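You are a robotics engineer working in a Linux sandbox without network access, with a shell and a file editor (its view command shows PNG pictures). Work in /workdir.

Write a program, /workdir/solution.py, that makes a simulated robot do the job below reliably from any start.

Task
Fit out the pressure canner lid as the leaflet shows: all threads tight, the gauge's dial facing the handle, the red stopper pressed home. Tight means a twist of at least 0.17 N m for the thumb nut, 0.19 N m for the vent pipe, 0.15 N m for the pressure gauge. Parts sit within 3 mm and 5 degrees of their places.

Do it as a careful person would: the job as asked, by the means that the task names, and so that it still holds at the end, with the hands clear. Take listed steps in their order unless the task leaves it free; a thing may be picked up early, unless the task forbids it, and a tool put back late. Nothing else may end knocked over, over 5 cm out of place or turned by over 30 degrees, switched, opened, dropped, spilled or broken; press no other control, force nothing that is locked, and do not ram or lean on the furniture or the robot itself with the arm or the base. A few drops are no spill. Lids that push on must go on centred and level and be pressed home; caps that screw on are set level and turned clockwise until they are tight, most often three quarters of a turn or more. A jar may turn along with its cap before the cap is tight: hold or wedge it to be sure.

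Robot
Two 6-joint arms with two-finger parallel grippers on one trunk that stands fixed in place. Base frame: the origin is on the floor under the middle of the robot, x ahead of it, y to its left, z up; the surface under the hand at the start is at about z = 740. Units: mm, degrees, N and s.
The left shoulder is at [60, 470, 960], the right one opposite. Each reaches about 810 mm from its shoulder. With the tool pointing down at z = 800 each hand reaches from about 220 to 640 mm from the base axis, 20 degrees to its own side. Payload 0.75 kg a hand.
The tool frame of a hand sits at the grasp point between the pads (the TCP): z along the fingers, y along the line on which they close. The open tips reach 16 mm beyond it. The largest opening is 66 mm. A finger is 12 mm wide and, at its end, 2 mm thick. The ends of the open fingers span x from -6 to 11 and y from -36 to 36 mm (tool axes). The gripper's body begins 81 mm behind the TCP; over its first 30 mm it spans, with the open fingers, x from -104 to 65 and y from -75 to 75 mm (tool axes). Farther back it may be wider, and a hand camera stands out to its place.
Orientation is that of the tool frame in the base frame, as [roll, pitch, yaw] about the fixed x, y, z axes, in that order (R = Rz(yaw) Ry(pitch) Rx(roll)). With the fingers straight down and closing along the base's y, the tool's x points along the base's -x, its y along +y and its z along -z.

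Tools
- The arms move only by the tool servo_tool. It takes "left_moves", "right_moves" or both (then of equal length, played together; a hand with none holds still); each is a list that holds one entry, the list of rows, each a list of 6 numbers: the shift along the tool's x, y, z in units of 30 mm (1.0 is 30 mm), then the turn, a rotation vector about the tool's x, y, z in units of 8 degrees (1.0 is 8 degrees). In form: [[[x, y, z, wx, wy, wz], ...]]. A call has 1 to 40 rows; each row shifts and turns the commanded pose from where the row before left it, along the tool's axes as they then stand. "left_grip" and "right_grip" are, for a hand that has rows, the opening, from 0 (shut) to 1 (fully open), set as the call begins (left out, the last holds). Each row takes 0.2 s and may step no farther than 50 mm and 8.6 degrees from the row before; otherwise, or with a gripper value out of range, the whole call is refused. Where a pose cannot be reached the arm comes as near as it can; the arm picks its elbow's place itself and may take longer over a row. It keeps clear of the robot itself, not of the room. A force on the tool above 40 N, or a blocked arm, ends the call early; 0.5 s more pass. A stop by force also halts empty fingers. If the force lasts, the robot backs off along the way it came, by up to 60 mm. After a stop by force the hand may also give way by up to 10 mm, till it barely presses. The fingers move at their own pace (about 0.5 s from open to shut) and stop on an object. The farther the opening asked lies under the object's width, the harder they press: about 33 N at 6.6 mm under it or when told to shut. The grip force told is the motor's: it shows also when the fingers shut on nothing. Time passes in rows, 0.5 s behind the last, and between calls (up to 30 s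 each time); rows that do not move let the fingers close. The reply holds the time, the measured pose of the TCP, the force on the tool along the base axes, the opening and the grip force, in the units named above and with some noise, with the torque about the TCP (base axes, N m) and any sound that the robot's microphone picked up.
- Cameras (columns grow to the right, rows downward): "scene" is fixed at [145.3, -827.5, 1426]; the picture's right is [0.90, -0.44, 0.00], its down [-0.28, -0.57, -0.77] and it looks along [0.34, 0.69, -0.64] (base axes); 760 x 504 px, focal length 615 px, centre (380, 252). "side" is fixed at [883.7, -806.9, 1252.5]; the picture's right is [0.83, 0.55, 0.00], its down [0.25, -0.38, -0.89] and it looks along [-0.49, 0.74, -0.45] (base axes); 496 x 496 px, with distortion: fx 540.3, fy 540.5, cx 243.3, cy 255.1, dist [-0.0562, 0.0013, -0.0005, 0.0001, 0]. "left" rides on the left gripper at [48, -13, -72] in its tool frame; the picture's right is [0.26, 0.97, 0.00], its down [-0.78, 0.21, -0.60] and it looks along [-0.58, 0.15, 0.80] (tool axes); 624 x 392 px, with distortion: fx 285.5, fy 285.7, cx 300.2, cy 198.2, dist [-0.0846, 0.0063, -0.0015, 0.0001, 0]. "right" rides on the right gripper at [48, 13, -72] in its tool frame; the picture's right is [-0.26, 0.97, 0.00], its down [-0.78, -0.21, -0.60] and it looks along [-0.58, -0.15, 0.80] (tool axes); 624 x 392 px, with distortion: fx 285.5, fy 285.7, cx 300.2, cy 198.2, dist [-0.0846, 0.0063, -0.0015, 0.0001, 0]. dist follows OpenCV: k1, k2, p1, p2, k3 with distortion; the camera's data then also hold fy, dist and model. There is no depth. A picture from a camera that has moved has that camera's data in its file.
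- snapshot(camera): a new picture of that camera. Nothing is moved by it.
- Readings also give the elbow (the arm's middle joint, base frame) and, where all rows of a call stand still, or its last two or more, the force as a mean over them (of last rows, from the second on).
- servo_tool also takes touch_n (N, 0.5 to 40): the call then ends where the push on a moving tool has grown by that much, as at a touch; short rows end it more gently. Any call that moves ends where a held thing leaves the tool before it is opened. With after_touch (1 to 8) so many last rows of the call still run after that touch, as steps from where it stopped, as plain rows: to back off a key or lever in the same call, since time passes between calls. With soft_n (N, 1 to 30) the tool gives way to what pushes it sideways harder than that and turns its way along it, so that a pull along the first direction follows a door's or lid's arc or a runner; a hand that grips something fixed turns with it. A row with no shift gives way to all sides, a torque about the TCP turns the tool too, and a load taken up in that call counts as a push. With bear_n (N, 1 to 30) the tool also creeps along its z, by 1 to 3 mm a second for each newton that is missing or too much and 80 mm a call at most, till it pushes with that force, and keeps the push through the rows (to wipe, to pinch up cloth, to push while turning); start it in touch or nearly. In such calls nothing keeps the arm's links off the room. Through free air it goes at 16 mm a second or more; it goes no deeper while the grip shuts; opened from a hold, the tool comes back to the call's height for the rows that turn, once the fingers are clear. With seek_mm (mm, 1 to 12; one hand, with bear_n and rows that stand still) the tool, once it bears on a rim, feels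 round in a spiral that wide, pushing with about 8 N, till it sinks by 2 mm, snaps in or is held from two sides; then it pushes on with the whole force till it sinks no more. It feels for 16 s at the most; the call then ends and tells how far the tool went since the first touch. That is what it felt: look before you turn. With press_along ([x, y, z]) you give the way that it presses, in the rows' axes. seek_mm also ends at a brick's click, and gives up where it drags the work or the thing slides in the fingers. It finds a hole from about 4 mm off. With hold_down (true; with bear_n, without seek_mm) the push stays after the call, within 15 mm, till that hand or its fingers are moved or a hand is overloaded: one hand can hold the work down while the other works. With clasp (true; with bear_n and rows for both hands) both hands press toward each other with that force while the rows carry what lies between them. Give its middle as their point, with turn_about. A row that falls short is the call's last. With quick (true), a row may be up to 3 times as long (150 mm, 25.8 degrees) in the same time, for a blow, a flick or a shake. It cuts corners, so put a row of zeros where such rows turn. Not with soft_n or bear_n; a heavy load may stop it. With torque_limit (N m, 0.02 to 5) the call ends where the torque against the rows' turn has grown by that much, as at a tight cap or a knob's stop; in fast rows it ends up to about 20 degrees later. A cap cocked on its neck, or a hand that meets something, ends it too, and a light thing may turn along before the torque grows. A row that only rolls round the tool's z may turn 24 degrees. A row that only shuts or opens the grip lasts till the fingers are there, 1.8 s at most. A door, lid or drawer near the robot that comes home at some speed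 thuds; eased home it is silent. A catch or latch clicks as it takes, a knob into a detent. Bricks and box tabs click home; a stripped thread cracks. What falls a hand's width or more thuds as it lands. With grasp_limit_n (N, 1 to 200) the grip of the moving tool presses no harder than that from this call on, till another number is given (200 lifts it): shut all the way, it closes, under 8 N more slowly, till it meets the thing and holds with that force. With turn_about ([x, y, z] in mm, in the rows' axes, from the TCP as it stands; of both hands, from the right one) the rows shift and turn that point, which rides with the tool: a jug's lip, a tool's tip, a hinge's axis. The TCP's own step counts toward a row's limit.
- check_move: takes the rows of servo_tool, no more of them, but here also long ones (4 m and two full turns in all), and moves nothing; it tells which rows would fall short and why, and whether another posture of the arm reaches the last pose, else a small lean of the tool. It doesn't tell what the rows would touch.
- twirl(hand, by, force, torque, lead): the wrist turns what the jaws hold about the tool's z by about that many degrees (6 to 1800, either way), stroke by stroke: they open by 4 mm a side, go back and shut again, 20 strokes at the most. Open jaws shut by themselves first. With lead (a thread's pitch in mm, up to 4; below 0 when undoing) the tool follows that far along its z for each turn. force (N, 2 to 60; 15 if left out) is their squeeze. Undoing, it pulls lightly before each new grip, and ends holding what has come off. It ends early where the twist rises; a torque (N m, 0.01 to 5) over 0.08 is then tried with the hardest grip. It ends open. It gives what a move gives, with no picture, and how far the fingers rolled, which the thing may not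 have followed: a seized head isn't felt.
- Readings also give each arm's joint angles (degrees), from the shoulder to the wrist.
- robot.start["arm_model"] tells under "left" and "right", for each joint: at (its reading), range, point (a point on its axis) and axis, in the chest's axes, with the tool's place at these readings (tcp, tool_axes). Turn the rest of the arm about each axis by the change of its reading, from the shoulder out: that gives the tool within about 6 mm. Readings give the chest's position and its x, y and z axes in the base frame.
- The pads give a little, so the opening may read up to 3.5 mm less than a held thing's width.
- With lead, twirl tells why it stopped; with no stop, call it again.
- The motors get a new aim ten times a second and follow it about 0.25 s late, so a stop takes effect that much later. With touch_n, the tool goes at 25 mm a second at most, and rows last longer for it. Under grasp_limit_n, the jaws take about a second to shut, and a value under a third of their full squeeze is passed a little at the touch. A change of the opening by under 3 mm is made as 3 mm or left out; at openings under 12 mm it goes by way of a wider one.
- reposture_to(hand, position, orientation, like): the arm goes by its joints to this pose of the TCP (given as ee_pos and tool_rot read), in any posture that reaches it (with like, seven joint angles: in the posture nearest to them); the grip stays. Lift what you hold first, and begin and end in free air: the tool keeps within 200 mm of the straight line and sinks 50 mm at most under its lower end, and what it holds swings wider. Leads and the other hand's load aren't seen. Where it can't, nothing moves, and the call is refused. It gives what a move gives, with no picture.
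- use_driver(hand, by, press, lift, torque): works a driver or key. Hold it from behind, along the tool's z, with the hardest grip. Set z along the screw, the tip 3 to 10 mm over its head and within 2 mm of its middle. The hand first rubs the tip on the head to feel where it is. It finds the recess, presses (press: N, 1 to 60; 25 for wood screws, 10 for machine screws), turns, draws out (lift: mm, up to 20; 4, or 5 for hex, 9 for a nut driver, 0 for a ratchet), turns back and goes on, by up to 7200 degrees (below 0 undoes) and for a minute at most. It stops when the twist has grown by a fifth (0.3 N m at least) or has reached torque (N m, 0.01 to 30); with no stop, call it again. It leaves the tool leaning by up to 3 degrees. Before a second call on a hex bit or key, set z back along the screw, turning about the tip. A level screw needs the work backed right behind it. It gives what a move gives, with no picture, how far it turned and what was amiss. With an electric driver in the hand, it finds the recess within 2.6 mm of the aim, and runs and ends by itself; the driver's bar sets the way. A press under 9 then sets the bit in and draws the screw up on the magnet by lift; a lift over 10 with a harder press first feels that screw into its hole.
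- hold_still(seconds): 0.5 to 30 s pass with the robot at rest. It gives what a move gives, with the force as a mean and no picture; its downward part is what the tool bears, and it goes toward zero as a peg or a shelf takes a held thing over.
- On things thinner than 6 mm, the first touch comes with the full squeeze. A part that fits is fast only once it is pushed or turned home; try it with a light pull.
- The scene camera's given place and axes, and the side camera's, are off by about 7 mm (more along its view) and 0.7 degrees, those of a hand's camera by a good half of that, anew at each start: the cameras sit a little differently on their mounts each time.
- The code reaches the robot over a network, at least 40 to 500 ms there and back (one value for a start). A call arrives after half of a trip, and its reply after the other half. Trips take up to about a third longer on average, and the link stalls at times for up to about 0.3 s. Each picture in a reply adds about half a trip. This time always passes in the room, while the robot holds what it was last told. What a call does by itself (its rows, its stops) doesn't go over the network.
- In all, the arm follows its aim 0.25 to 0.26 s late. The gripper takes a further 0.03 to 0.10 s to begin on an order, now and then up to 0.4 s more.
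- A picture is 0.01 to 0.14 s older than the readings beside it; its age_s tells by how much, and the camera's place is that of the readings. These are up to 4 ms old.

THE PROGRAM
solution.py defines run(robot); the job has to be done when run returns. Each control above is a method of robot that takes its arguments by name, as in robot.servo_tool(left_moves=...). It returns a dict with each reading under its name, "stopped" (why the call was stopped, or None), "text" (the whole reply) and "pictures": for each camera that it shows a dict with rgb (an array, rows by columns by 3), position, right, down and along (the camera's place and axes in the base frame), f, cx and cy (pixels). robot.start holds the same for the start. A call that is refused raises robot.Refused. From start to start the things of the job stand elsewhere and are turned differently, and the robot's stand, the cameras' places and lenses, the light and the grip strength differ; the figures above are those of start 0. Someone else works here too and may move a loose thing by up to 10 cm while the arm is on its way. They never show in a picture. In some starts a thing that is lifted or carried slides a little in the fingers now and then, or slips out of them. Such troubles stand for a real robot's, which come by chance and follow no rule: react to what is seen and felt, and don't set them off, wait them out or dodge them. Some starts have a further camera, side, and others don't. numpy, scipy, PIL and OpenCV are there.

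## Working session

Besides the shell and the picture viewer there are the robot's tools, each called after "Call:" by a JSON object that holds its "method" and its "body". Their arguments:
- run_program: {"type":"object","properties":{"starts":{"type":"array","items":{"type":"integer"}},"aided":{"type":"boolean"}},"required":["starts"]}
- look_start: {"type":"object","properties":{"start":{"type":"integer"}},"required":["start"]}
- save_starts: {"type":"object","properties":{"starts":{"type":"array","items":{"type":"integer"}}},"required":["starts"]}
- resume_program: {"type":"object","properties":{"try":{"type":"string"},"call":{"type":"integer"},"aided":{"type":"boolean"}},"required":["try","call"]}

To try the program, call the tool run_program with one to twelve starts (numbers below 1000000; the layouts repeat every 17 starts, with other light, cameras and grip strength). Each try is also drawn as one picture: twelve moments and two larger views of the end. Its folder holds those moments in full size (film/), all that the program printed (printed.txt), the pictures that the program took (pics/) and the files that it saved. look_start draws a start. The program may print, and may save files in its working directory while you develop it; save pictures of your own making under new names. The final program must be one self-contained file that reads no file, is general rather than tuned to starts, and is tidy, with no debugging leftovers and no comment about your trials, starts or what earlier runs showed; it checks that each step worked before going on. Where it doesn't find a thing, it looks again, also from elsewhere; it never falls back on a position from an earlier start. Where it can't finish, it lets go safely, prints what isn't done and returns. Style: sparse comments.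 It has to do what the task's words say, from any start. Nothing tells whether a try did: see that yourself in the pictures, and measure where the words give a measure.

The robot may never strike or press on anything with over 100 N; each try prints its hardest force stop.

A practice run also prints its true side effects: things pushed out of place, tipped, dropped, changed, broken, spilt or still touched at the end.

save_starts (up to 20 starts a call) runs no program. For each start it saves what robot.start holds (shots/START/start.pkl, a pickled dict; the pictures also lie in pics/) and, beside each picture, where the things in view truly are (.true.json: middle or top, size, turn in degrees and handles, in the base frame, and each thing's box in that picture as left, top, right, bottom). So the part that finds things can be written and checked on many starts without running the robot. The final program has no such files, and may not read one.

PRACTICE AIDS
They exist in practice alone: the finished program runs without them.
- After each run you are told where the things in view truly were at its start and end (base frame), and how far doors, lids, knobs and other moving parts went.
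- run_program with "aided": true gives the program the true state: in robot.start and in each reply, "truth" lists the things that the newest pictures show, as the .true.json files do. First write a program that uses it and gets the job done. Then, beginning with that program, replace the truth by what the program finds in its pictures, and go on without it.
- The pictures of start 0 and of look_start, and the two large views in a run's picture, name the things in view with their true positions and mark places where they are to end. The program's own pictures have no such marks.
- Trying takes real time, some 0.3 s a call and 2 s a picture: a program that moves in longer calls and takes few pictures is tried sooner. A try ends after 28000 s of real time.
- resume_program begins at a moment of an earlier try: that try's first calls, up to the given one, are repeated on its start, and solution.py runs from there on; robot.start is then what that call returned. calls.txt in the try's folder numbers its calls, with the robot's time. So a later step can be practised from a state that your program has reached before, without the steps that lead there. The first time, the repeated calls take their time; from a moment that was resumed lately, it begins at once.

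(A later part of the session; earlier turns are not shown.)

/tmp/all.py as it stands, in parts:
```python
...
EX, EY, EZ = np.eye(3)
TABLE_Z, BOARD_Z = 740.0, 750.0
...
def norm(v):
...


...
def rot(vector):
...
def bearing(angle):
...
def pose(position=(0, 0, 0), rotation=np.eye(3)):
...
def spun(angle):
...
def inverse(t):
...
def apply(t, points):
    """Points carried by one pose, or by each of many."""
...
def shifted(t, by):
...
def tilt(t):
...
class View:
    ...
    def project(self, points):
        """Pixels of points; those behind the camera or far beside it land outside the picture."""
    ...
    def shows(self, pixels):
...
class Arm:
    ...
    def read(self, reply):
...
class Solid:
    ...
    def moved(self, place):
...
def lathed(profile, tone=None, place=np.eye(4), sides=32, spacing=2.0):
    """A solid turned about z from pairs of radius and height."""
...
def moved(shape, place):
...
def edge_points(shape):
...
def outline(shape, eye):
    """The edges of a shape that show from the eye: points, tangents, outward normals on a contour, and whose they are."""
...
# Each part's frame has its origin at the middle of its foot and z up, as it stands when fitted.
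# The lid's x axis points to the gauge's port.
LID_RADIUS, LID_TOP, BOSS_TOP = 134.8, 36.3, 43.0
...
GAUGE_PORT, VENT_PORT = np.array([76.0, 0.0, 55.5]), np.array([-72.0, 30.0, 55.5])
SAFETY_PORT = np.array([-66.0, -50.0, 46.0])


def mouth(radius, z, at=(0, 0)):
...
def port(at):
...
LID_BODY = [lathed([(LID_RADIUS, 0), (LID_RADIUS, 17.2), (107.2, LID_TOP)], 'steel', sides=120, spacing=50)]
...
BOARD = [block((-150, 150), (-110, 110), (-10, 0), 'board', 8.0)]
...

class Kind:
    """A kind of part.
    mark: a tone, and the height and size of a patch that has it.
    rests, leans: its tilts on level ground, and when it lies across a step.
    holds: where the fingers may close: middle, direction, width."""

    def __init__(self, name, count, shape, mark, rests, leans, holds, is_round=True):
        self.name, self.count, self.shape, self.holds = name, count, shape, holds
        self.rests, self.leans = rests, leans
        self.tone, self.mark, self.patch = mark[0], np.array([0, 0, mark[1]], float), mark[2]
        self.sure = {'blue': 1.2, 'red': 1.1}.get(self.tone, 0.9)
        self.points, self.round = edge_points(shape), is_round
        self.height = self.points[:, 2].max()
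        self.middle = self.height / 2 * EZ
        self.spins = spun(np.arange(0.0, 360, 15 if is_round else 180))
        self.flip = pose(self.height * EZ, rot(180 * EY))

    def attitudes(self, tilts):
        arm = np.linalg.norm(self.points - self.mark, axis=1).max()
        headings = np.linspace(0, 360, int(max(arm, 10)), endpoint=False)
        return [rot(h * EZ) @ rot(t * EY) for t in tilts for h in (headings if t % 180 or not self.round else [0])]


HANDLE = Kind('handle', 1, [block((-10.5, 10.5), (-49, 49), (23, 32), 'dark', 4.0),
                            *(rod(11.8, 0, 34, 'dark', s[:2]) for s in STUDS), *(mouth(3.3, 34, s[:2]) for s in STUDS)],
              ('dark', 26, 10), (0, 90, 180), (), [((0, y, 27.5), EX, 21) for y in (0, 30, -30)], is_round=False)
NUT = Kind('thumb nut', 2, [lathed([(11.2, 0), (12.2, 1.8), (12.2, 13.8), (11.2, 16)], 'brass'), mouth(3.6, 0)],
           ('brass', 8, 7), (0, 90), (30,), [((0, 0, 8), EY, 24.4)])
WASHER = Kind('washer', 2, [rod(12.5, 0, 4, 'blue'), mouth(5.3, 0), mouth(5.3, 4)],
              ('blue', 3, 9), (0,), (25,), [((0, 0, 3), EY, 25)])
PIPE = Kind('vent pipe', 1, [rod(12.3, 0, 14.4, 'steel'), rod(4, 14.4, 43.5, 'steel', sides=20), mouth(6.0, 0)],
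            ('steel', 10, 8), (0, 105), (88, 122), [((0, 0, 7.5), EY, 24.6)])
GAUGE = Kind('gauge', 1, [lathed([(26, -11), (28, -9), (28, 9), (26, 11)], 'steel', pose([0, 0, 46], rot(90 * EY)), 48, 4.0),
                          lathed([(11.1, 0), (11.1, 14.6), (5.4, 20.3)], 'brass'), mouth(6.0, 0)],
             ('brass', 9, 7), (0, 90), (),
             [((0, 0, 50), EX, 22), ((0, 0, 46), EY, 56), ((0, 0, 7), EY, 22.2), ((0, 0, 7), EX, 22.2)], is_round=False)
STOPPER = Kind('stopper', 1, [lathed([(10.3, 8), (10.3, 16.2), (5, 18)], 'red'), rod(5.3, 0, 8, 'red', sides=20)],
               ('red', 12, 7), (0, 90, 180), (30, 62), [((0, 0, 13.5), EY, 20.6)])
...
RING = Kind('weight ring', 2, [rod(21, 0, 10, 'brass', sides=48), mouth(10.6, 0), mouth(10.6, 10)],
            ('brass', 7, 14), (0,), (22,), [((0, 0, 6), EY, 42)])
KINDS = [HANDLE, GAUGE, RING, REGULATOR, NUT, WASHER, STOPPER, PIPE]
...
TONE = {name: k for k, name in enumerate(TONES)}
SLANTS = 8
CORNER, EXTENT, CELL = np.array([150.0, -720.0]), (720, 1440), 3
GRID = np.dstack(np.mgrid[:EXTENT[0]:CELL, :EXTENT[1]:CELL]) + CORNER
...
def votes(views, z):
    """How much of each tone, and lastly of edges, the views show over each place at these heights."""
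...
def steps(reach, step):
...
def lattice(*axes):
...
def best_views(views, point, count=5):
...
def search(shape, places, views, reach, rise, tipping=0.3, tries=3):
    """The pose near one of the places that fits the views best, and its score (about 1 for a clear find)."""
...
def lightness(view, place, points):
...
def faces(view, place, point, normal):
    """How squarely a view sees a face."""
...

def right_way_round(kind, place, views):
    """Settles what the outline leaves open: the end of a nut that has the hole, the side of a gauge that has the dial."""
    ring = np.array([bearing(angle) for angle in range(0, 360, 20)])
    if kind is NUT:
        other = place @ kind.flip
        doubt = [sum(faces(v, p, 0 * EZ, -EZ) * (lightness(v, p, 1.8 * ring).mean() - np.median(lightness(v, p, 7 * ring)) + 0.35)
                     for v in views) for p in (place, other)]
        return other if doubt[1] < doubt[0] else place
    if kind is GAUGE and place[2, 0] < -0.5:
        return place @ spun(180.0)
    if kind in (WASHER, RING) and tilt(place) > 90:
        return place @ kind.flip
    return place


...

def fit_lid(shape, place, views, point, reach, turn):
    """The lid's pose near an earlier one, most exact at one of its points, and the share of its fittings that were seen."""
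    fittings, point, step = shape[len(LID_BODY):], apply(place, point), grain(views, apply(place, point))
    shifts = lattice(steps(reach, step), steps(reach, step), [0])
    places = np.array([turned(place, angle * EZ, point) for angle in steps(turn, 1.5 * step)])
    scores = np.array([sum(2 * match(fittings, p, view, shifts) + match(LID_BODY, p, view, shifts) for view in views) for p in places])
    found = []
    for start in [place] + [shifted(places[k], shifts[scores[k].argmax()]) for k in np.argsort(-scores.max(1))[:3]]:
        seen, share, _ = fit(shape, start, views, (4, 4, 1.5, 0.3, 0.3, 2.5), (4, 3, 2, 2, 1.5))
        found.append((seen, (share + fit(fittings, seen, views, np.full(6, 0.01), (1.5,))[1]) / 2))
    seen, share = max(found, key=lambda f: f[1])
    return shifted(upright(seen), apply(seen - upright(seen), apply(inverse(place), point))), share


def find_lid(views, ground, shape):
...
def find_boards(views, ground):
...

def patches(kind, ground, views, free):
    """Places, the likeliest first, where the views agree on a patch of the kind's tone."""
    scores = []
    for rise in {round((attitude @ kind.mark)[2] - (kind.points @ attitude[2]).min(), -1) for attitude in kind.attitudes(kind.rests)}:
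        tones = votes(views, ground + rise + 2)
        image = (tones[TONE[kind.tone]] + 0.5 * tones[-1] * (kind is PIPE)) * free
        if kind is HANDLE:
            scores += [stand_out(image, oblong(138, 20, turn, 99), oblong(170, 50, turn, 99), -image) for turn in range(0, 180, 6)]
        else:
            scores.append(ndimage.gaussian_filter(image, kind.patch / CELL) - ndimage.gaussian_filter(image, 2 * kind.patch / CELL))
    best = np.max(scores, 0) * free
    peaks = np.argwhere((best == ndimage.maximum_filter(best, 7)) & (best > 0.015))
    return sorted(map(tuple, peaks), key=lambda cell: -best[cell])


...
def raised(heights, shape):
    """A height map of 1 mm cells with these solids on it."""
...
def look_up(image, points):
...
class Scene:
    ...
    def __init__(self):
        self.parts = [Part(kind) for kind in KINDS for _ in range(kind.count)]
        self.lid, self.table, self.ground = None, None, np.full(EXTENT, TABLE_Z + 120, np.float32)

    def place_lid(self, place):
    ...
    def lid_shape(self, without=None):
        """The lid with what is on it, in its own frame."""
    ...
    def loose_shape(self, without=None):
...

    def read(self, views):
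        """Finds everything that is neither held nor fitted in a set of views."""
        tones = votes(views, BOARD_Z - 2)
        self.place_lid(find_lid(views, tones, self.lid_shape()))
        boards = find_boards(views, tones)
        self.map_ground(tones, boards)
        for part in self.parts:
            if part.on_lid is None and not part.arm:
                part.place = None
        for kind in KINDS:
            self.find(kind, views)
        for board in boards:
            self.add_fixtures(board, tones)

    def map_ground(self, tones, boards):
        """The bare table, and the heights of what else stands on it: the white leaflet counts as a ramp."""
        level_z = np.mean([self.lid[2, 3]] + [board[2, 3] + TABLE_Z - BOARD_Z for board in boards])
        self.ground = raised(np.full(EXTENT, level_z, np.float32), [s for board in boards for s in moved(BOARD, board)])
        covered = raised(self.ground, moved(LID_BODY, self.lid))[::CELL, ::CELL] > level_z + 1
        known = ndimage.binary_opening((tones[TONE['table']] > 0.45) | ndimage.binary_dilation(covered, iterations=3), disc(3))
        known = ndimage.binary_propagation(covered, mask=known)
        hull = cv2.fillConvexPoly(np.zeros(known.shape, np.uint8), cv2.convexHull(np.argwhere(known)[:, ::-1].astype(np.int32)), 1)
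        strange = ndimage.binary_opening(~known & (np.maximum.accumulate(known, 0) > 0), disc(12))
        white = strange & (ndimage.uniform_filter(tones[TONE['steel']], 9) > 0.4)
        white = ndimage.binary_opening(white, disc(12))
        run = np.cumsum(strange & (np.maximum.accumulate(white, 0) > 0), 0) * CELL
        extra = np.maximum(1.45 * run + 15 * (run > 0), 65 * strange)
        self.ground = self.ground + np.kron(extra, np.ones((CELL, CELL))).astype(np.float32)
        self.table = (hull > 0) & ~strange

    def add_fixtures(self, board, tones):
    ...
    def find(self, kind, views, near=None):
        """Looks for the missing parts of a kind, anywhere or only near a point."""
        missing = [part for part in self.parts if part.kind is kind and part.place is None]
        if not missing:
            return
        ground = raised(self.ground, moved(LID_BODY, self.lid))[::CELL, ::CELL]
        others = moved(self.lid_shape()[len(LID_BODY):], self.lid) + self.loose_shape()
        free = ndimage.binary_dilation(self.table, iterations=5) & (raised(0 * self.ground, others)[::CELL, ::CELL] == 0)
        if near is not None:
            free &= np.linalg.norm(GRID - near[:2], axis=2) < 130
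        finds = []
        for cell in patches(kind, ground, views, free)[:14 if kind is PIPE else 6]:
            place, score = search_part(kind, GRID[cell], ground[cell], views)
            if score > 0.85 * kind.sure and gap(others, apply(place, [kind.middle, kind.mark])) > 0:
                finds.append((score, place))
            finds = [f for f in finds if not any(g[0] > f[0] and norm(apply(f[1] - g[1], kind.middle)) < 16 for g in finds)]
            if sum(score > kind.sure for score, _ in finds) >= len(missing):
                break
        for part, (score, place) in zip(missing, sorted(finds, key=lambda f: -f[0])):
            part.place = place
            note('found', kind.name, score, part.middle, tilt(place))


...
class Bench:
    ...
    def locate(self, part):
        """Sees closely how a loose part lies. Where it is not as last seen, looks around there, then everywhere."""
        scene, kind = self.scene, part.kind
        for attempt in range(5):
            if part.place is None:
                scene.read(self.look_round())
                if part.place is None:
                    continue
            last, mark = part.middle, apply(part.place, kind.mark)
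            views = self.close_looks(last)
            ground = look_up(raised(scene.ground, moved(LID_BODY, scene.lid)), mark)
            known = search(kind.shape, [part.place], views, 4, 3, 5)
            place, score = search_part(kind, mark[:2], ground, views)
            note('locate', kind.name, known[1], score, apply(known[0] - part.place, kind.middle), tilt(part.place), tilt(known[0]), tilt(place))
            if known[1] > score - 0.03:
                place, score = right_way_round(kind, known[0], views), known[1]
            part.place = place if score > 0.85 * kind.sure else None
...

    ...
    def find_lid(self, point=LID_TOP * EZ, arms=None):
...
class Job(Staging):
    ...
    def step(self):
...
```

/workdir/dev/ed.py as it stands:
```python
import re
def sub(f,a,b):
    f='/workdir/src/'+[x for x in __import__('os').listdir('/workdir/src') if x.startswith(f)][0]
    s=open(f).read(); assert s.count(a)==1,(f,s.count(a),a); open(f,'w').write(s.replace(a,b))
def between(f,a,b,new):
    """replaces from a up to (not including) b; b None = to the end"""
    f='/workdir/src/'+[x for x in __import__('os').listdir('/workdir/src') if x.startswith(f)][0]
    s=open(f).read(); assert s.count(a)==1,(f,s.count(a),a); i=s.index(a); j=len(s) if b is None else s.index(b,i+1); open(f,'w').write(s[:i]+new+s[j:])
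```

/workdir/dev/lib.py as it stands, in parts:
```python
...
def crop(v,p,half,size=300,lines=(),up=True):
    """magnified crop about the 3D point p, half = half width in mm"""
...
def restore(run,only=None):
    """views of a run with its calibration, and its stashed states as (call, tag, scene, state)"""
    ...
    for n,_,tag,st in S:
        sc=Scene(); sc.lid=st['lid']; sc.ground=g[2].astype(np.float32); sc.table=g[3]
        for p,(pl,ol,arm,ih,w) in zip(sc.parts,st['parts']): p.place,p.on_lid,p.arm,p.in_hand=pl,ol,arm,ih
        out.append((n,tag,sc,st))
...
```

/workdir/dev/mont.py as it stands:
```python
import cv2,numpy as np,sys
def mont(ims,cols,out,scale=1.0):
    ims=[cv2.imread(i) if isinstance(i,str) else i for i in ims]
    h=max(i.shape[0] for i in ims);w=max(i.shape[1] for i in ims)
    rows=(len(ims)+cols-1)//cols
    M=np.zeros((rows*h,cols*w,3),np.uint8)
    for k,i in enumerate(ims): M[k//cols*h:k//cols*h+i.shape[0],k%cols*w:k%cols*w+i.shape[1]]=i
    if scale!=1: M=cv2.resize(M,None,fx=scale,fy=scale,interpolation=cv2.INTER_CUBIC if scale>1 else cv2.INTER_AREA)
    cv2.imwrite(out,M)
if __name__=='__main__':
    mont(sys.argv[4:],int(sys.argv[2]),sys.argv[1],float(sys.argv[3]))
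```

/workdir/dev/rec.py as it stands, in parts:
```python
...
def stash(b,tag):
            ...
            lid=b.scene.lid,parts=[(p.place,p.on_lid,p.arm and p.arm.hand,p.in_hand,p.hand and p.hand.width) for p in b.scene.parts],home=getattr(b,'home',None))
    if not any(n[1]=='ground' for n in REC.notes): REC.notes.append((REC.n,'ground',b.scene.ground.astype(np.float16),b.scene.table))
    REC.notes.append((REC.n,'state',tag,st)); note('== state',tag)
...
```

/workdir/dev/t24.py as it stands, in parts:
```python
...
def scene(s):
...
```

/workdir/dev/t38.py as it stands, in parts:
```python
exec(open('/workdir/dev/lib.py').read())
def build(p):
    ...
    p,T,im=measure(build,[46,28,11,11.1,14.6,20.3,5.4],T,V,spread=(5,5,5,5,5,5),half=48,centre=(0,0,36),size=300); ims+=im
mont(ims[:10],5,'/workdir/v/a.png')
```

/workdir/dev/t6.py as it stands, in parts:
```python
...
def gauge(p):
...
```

```bash
cd /workdir && cp -r src /workdir/dev/src_022 && cat > /tmp/p1.py <<'E'
exec(open('/workdir/dev/ed.py').read())
between('e_','class Kind:','HANDLE = Kind','''class Kind:
    """A kind of part.
    mark: a tone, and the height and size of a patch that has it.
    rests, leans: its tilts on level ground, and when it lies across a step.
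    holds: where the fingers may close: middle, direction, width.
    symmetry: a turn about its axis that leaves it the same."""

    def __init__(self, name, count, shape, mark, rests, leans, holds, symmetry=15):
        self.name, self.count, self.shape, self.holds = name, count, shape, holds
        self.rests, self.leans = rests, leans
        self.tone, self.mark, self.patch = mark[0], np.array([0, 0, mark[1]], float), mark[2]
        self.sure = {'blue': 1.2, 'red': 1.1}.get(self.tone, 0.9)
        self.points, self.round = edge_points(shape), symmetry < 90
        self.height = self.points[:, 2].max()
        self.middle = self.height / 2 * EZ
        self.spins = spun(np.arange(0.0, 360, symmetry))
        self.flip = pose(self.height * EZ, rot(180 * EY))

    def attitudes(self, tilts, spins=(0,), coarse=1):
        arm = np.linalg.norm(self.points - self.mark, axis=1).max()
        headings = np.linspace(0, 360, int(max(arm / coarse, 10)), endpoint=False)
        return [rot(h * EZ) @ rot(t * EY) @ rot(s * EZ) for t in tilts for s in (spins if t % 180 else [0])
                for h in (headings if t % 180 or not self.round else [0])]


''')
sub('e_',"for y in (0, 30, -30)], is_round=False)","for y in (0, 30, -30)], 180)")
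between('e_',"GAUGE = Kind","STOPPER = Kind",'''GAUGE = Kind('gauge', 1, [lathed([(26, -11.3), (28, -9.3), (28, 9.3), (26, 11.3)], 'steel', pose(DIAL, rot(90 * EY)), 48, 4.0),
                          lathed([(11.35, 0), (11.35, 14.4), (5.6, 20.5)], 'brass'), mouth(6.0, 0)],
             ('brass', 9, 7), (0, 90), (),
             [(DIAL, EY, 56), ((0, 0, 7), EY, 22.7), ((0, 0, 7), EX, 22.7), ((0, 0, 50), EX, 22.5)], 360)
''')
sub('e_',"SAFETY_PORT = np.array([-66.0, -50.0, 46.0])\n","SAFETY_PORT = np.array([-66.0, -50.0, 46.0])\nDIAL = (0, 0, 46.1)\n")
sub('e_',"# The lid's x axis points to the gauge's port.","# The lid's x axis points to the gauge's port, and the gauge's points away from its dial.")

between('f_','def right_way_round','def fit_lid','''def printed(view, place, side):
    """How much fine print a view shows on a flat side of the gauge."""
    points = lattice([11.3 * side], steps(16, 1), steps(16, 1)) + DIAL
    shade = np.float32(lightness(view, place, points).reshape(33, 33))
    seen = view.shows(view.project(apply(place, points)))
    return np.abs(shade - cv2.medianBlur(shade, 5)).ravel()[seen].mean() if seen.mean() > 0.5 else PRINT


def right_way_round(kind, place, views):
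    """Settles what the outline leaves open: the end of a nut that has the hole, the side of a gauge that has the dial."""
    ring = np.array([bearing(angle) for angle in range(0, 360, 20)])
    if kind is NUT:
        other = place @ kind.flip
        doubt = [sum(faces(v, p, 0 * EZ, -EZ) * (lightness(v, p, 1.8 * ring).mean() - np.median(lightness(v, p, 7 * ring)) + 0.35)
                     for v in views) for p in (place, other)]
        return other if doubt[1] < doubt[0] else place
    if kind is GAUGE:
        doubt = sum(side * faces(v, place, DIAL, side * EX) * np.log(printed(v, place, side) / PRINT + 0.01)
                    for v in views for side in (1, -1))
        return place @ spun(180.0 * (doubt > 0))
    if kind in (WASHER, RING) and tilt(place) > 90:
        return place @ kind.flip
    return place


def search_part(kind, point, ground, views, anyhow=False):
    """Tries a part in its attitudes on the ground, with its mark near a point. Leaning has to fit clearly better."""
    def places(attitudes):
        return [pose(np.r_[point - (r @ kind.mark)[:2], ground - (kind.points @ r[2]).min()], r) for r in attitudes]

    views, reach = best_views(views, np.r_[point, ground + 12]), 8 if kind.patch > 7 else 6
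    place, score = max((search(kind.shape, places(kind.attitudes([rest])), views, reach, 9, 0.1) for rest in kind.rests),
                       key=lambda f: f[1])
    if kind is HANDLE:
        place, score = search(kind.shape, [place @ pose(y * EY) for y in steps(42, 14)], views, reach, 3, 0.1)
    other, rival = search(kind.shape, [place] + places(kind.attitudes(kind.leans)), views, reach, 9, 10, 4)
    if anyhow and max(score, rival) < kind.sure:
        attitudes = kind.attitudes(range(18, 180, 18), (0,) if kind.round else range(0, 180, 20), 2.5)
        other, rival = search(kind.shape, [other] + [shifted(p, 6 * EZ) for p in places(attitudes)], views[:3], reach, 12, 10, 12)
    if rival > score + 0.04:
        place, score = other, rival
    return right_way_round(kind, place, views), score


''')
sub('f_',"SLANTS = 8\n","SLANTS, PRINT = 8, 0.014\n")
sub('f_','''def patches(kind, ground, views, free):''','''def patches(kind, ground, views, free):''')
between('g_','    def read(self, views):','    def map_ground','''    def read(self, views):
        """Finds everything that is neither held nor fitted in a set of views."""
        tones = votes(views, BOARD_Z - 2)
        self.place_lid(find_lid(views, tones, self.lid_shape()))
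        boards = find_boards(views, tones) if self.table is None else []
        if self.table is None:
            self.map_ground(tones, boards)
        for part in self.parts:
            if part.on_lid is None and not part.arm:
                part.place = None
        for kind in KINDS:
            self.find(kind, views)
        for board in boards:
            self.add_fixtures(board, tones)

    def bare(self):
        """The heights of what a part may lie on."""
        return raised(self.floor, moved(LID_BODY, self.lid))

''')
sub('g_',"        self.lid, self.table, self.ground = None, None, np.full(EXTENT, TABLE_Z + 120, np.float32)","        self.lid = self.table = self.floor = None\n        self.ground = np.full(EXTENT, TABLE_Z + 120, np.float32)")
sub('g_','''        self.ground = raised(np.full(EXTENT, level_z, np.float32), [s for board in boards for s in moved(BOARD, board)])
        covered = raised(self.ground, moved(LID_BODY, self.lid))[::CELL, ::CELL] > level_z + 1''','''        self.floor = raised(np.full(EXTENT, level_z, np.float32), [s for board in boards for s in moved(BOARD, board)])
        covered = self.bare()[::CELL, ::CELL] > level_z + 1''')
sub('g_',"self.ground = self.ground + np.kron","self.ground = self.floor + np.kron")
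between('g_',"        ground = raised(self.ground, moved(LID_BODY, self.lid))[::CELL, ::CELL]","            if score > 0.85",'''        ground, others = self.bare()[::CELL, ::CELL], moved(self.lid_shape()[len(LID_BODY):], self.lid) + self.loose_shape()
        free = ndimage.binary_dilation(self.table, iterations=12) & (raised(0 * self.ground, others)[::CELL, ::CELL] == 0)
        cells = [cell for cell in patches(kind, ground, views, free) if near is None or norm(GRID[cell] - near[:2]) < 150]
        finds = []
        for rank, cell in enumerate(cells[:14 if kind is PIPE else 6]):
            place, score = search_part(kind, GRID[cell], ground[cell], views, near is not None and rank < 2)
''')
sub('i_','''            ground = look_up(raised(scene.ground, moved(LID_BODY, scene.lid)), mark)
''','')
sub('i_',"search_part(kind, mark[:2], ground, views)","search_part(kind, mark[:2], look_up(scene.bare(), mark), views, known[1] < kind.sure)")
E
python3 /tmp/p1.py && python3 - <<'E'
s=open('/workdir/dev/lib.py').read()
s=s.replace("sc.table=g[3]\n","sc.table=g[3]; sc.floor=g[4].astype(np.float32) if len(g)>4 else np.where(sc.ground>sc.ground.min()+25,sc.ground.min(),sc.ground)\n")
open('/workdir/dev/lib.py','w').write(s)
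s=open('/workdir/dev/rec.py').read()
s=s.replace("b.scene.table))","b.scene.table,b.scene.floor.astype(np.float16)))")
open('/workdir/dev/rec.py','w').write(s)
E
cat > dev/t39.py <<'E'
exec(open('/workdir/dev/lib.py').read())
def note(*a): print(*a)
V,L,mod,S=restore('022_15',lambda n:80<n<193); sc=S[0][2]
for lo,hi in ((83,98),(177,192),(99,174)):
    sc.parts[0].place=None; t=time.time(); sc.find(HANDLE,[v for v in V if lo<=v.call<=hi],np.array([571,353,763.])); print(time.time()-t)
del V
for run,lo,hi in (('022_1',862,1020),('022_7',832,875),('022_13',804,845),('022_1',1296,1304)):
    V,L,mod,S=restore(run,lambda n:lo<=n<=hi or n<81); by={v.call:v for v in V}; o=[]
    for n,u,place,cam in L['kept']:
        if lo<=n<=hi and 100<len(u)<400 and n in by:
            for side in (1,-1):
                f=faces(by[n],place,DIAL,side*EX)
                if f>0: o.append('%d:%d %.1f %.3f'%(n,side,f,printed(by[n],place,side)))
    g=S[0][2].parts[1].place; print(run,o,'\n far',['%.3f'%printed(v,g,1) for v in best_views([v for v in V if v.call<81],g[:3,3])])
E
python3 dev/t39.py
```

```text
found handle 1.1976595 [670.05 338.08 757.8 ] 0.0709206501637044
5.169214963912964
found handle 1.114197 [669.92 338.3  758.09] 0.09367491739049531
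5.275892496109009
found handle 1.1211768 [669.89 338.23 757.76] 0.018635347147501685
7.456537246704102
022_1 ['870:1 0.7 0.011', '876:1 0.7 0.013', '879:1 0.7 0.010', '889:-1 0.7 0.080', '897:-1 0.7 0.085', '900:-1 0.7 0.084'] 
 far ['0.005', '0.006', '0.014', '0.009', '0.010']
022_7 ['842:1 0.5 0.005', '849:1 0.4 0.006', '852:1 0.4 0.006'] 
 far ['0.005', '0.003', '0.004', '0.003', '0.002']
022_13 ['814:1 0.6 0.007', '819:1 0.6 0.007', '822:1 0.6 0.009'] 
 far ['0.009', '0.007', '0.005', '0.006', '0.007']
022_1 ['1304:1 0.4 0.021', '1304:1 0.4 0.021'] 
 far ['0.005', '0.006', '0.014', '0.009', '0.010']
```

```bash
cd /workdir && cat > /tmp/p2.py <<'E'
exec(open('/workdir/dev/ed.py').read())
between('f_','def printed','def right_way_round','''def printed(view, place, side):
    """From -1 to 1: whether a view shows fine dark print on a flat side of the gauge."""
    points = lattice([11.3 * side], steps(16, 1), steps(16, 1)) + DIAL
    shade = lightness(view, place, points).reshape(33, 33)
    seen = view.shows(view.project(apply(place, points)))
    ink = (ndimage.median_filter(shade, 7) - shade).ravel()
    return np.clip(ink[seen].mean() / 0.012 - 1, -1, 1) if seen.mean() > 0.5 else 0.0


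''')
sub('f_','''        doubt = sum(side * faces(v, place, DIAL, side * EX) * np.log(printed(v, place, side) / PRINT + 0.01)
                    for v in views for side in (1, -1))
''','''        doubt = sum(side * faces(v, place, DIAL, side * EX) * printed(v, place, side) for v in views for side in (1, -1))
''')
sub('f_',"SLANTS, PRINT = 8, 0.014\n","SLANTS = 8\n")
E
python3 /tmp/p2.py && cat > dev/t39.py <<'E'
exec(open('/workdir/dev/lib.py').read())
def note(*a): print(*a)
for run,lo,hi in (('022_1',862,1020),('022_7',832,875),('022_1',1296,1304)):
    V,L,mod,S=restore(run,lambda n:lo<=n<=hi or n<81); by={v.call:v for v in V}; o=[]
    for n,u,place,cam in L['kept']:
        if lo<=n<=hi and 100<len(u)<400 and n in by:
            for side in (1,-1):
                f=faces(by[n],place,DIAL,side*EX)
                if f>0: o.append('%d:%d %.1f %.2f'%(n,side,f,printed(by[n],place,side)))
    g=S[0][2].parts[1].place; print(run,o,'\n far',['%.2f'%printed(v,g,1) for v in best_views([v for v in V if v.call<81],g[:3,3])])
ims=[]
for run,lo,hi in (('022_7',898,990),('022_13',867,960)):
    V,L,mod,S=restore(run,lambda n:lo<=n<=hi); sc=S[-1][2]; g=sc.parts[1]; g.arm=g.place=g.on_lid=None
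    p=apply(sc.lid,GAUGE_PORT); views=sorted(V,key=lambda v:norm(v.eye-p))[:8]; print([v.call for v in views])
    t=time.time(); sc.find(GAUGE,views,p); print(time.time()-t, None if g.place is None else (inverse(sc.lid)@g.place)[:3])
    for v in best_views(views,p,4):
        ims.append(crop(v,p,80,350,[(apply(g.place,outline(GAUGE.shape,apply(inverse(g.place),v.eye))[0]),(255,0,255))] if g.place is not None else []))
mont(ims,4,'/workdir/v/a.png')
E
python3 dev/t39.py
```

```text
022_1 ['870:1 0.7 -1.00', '876:1 0.7 -1.00', '879:1 0.7 -0.90', '889:-1 0.7 1.00', '897:-1 0.7 1.00', '900:-1 0.7 1.00'] 
 far ['-0.99', '-0.97', '0.00', '-1.00', '-0.96']
022_7 ['842:1 0.5 -0.99', '849:1 0.4 -0.94', '852:1 0.4 -1.00'] 
 far ['-1.00', '-1.00', '-0.98', '-0.98', '-0.99']
022_1 ['1304:1 0.4 -0.96', '1304:1 0.4 -0.96'] 
 far ['-0.99', '-0.97', '0.00', '-1.00', '-0.96']
[909, 914, 898, 932, 970, 973, 976, 935]
found gauge 1.1404883 [337.55  22.38 801.05] 66.95904150002669
13.290967226028442 [[ -1.    -0.03   0.06  29.07]
 [  0.07  -0.39   0.92 -31.94]
 [ -0.01   0.92   0.39  47.17]]
[876, 881, 901, 867, 939, 898, 910, 907]
found gauge 0.9176867 [438.74  66.9  800.93] 69.03427420309836
17.295040369033813 [[ -0.8    0.26  -0.54  60.76]
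 [ -0.59  -0.25   0.76 -27.15]
 [  0.06   0.93   0.36  47.13]]
```

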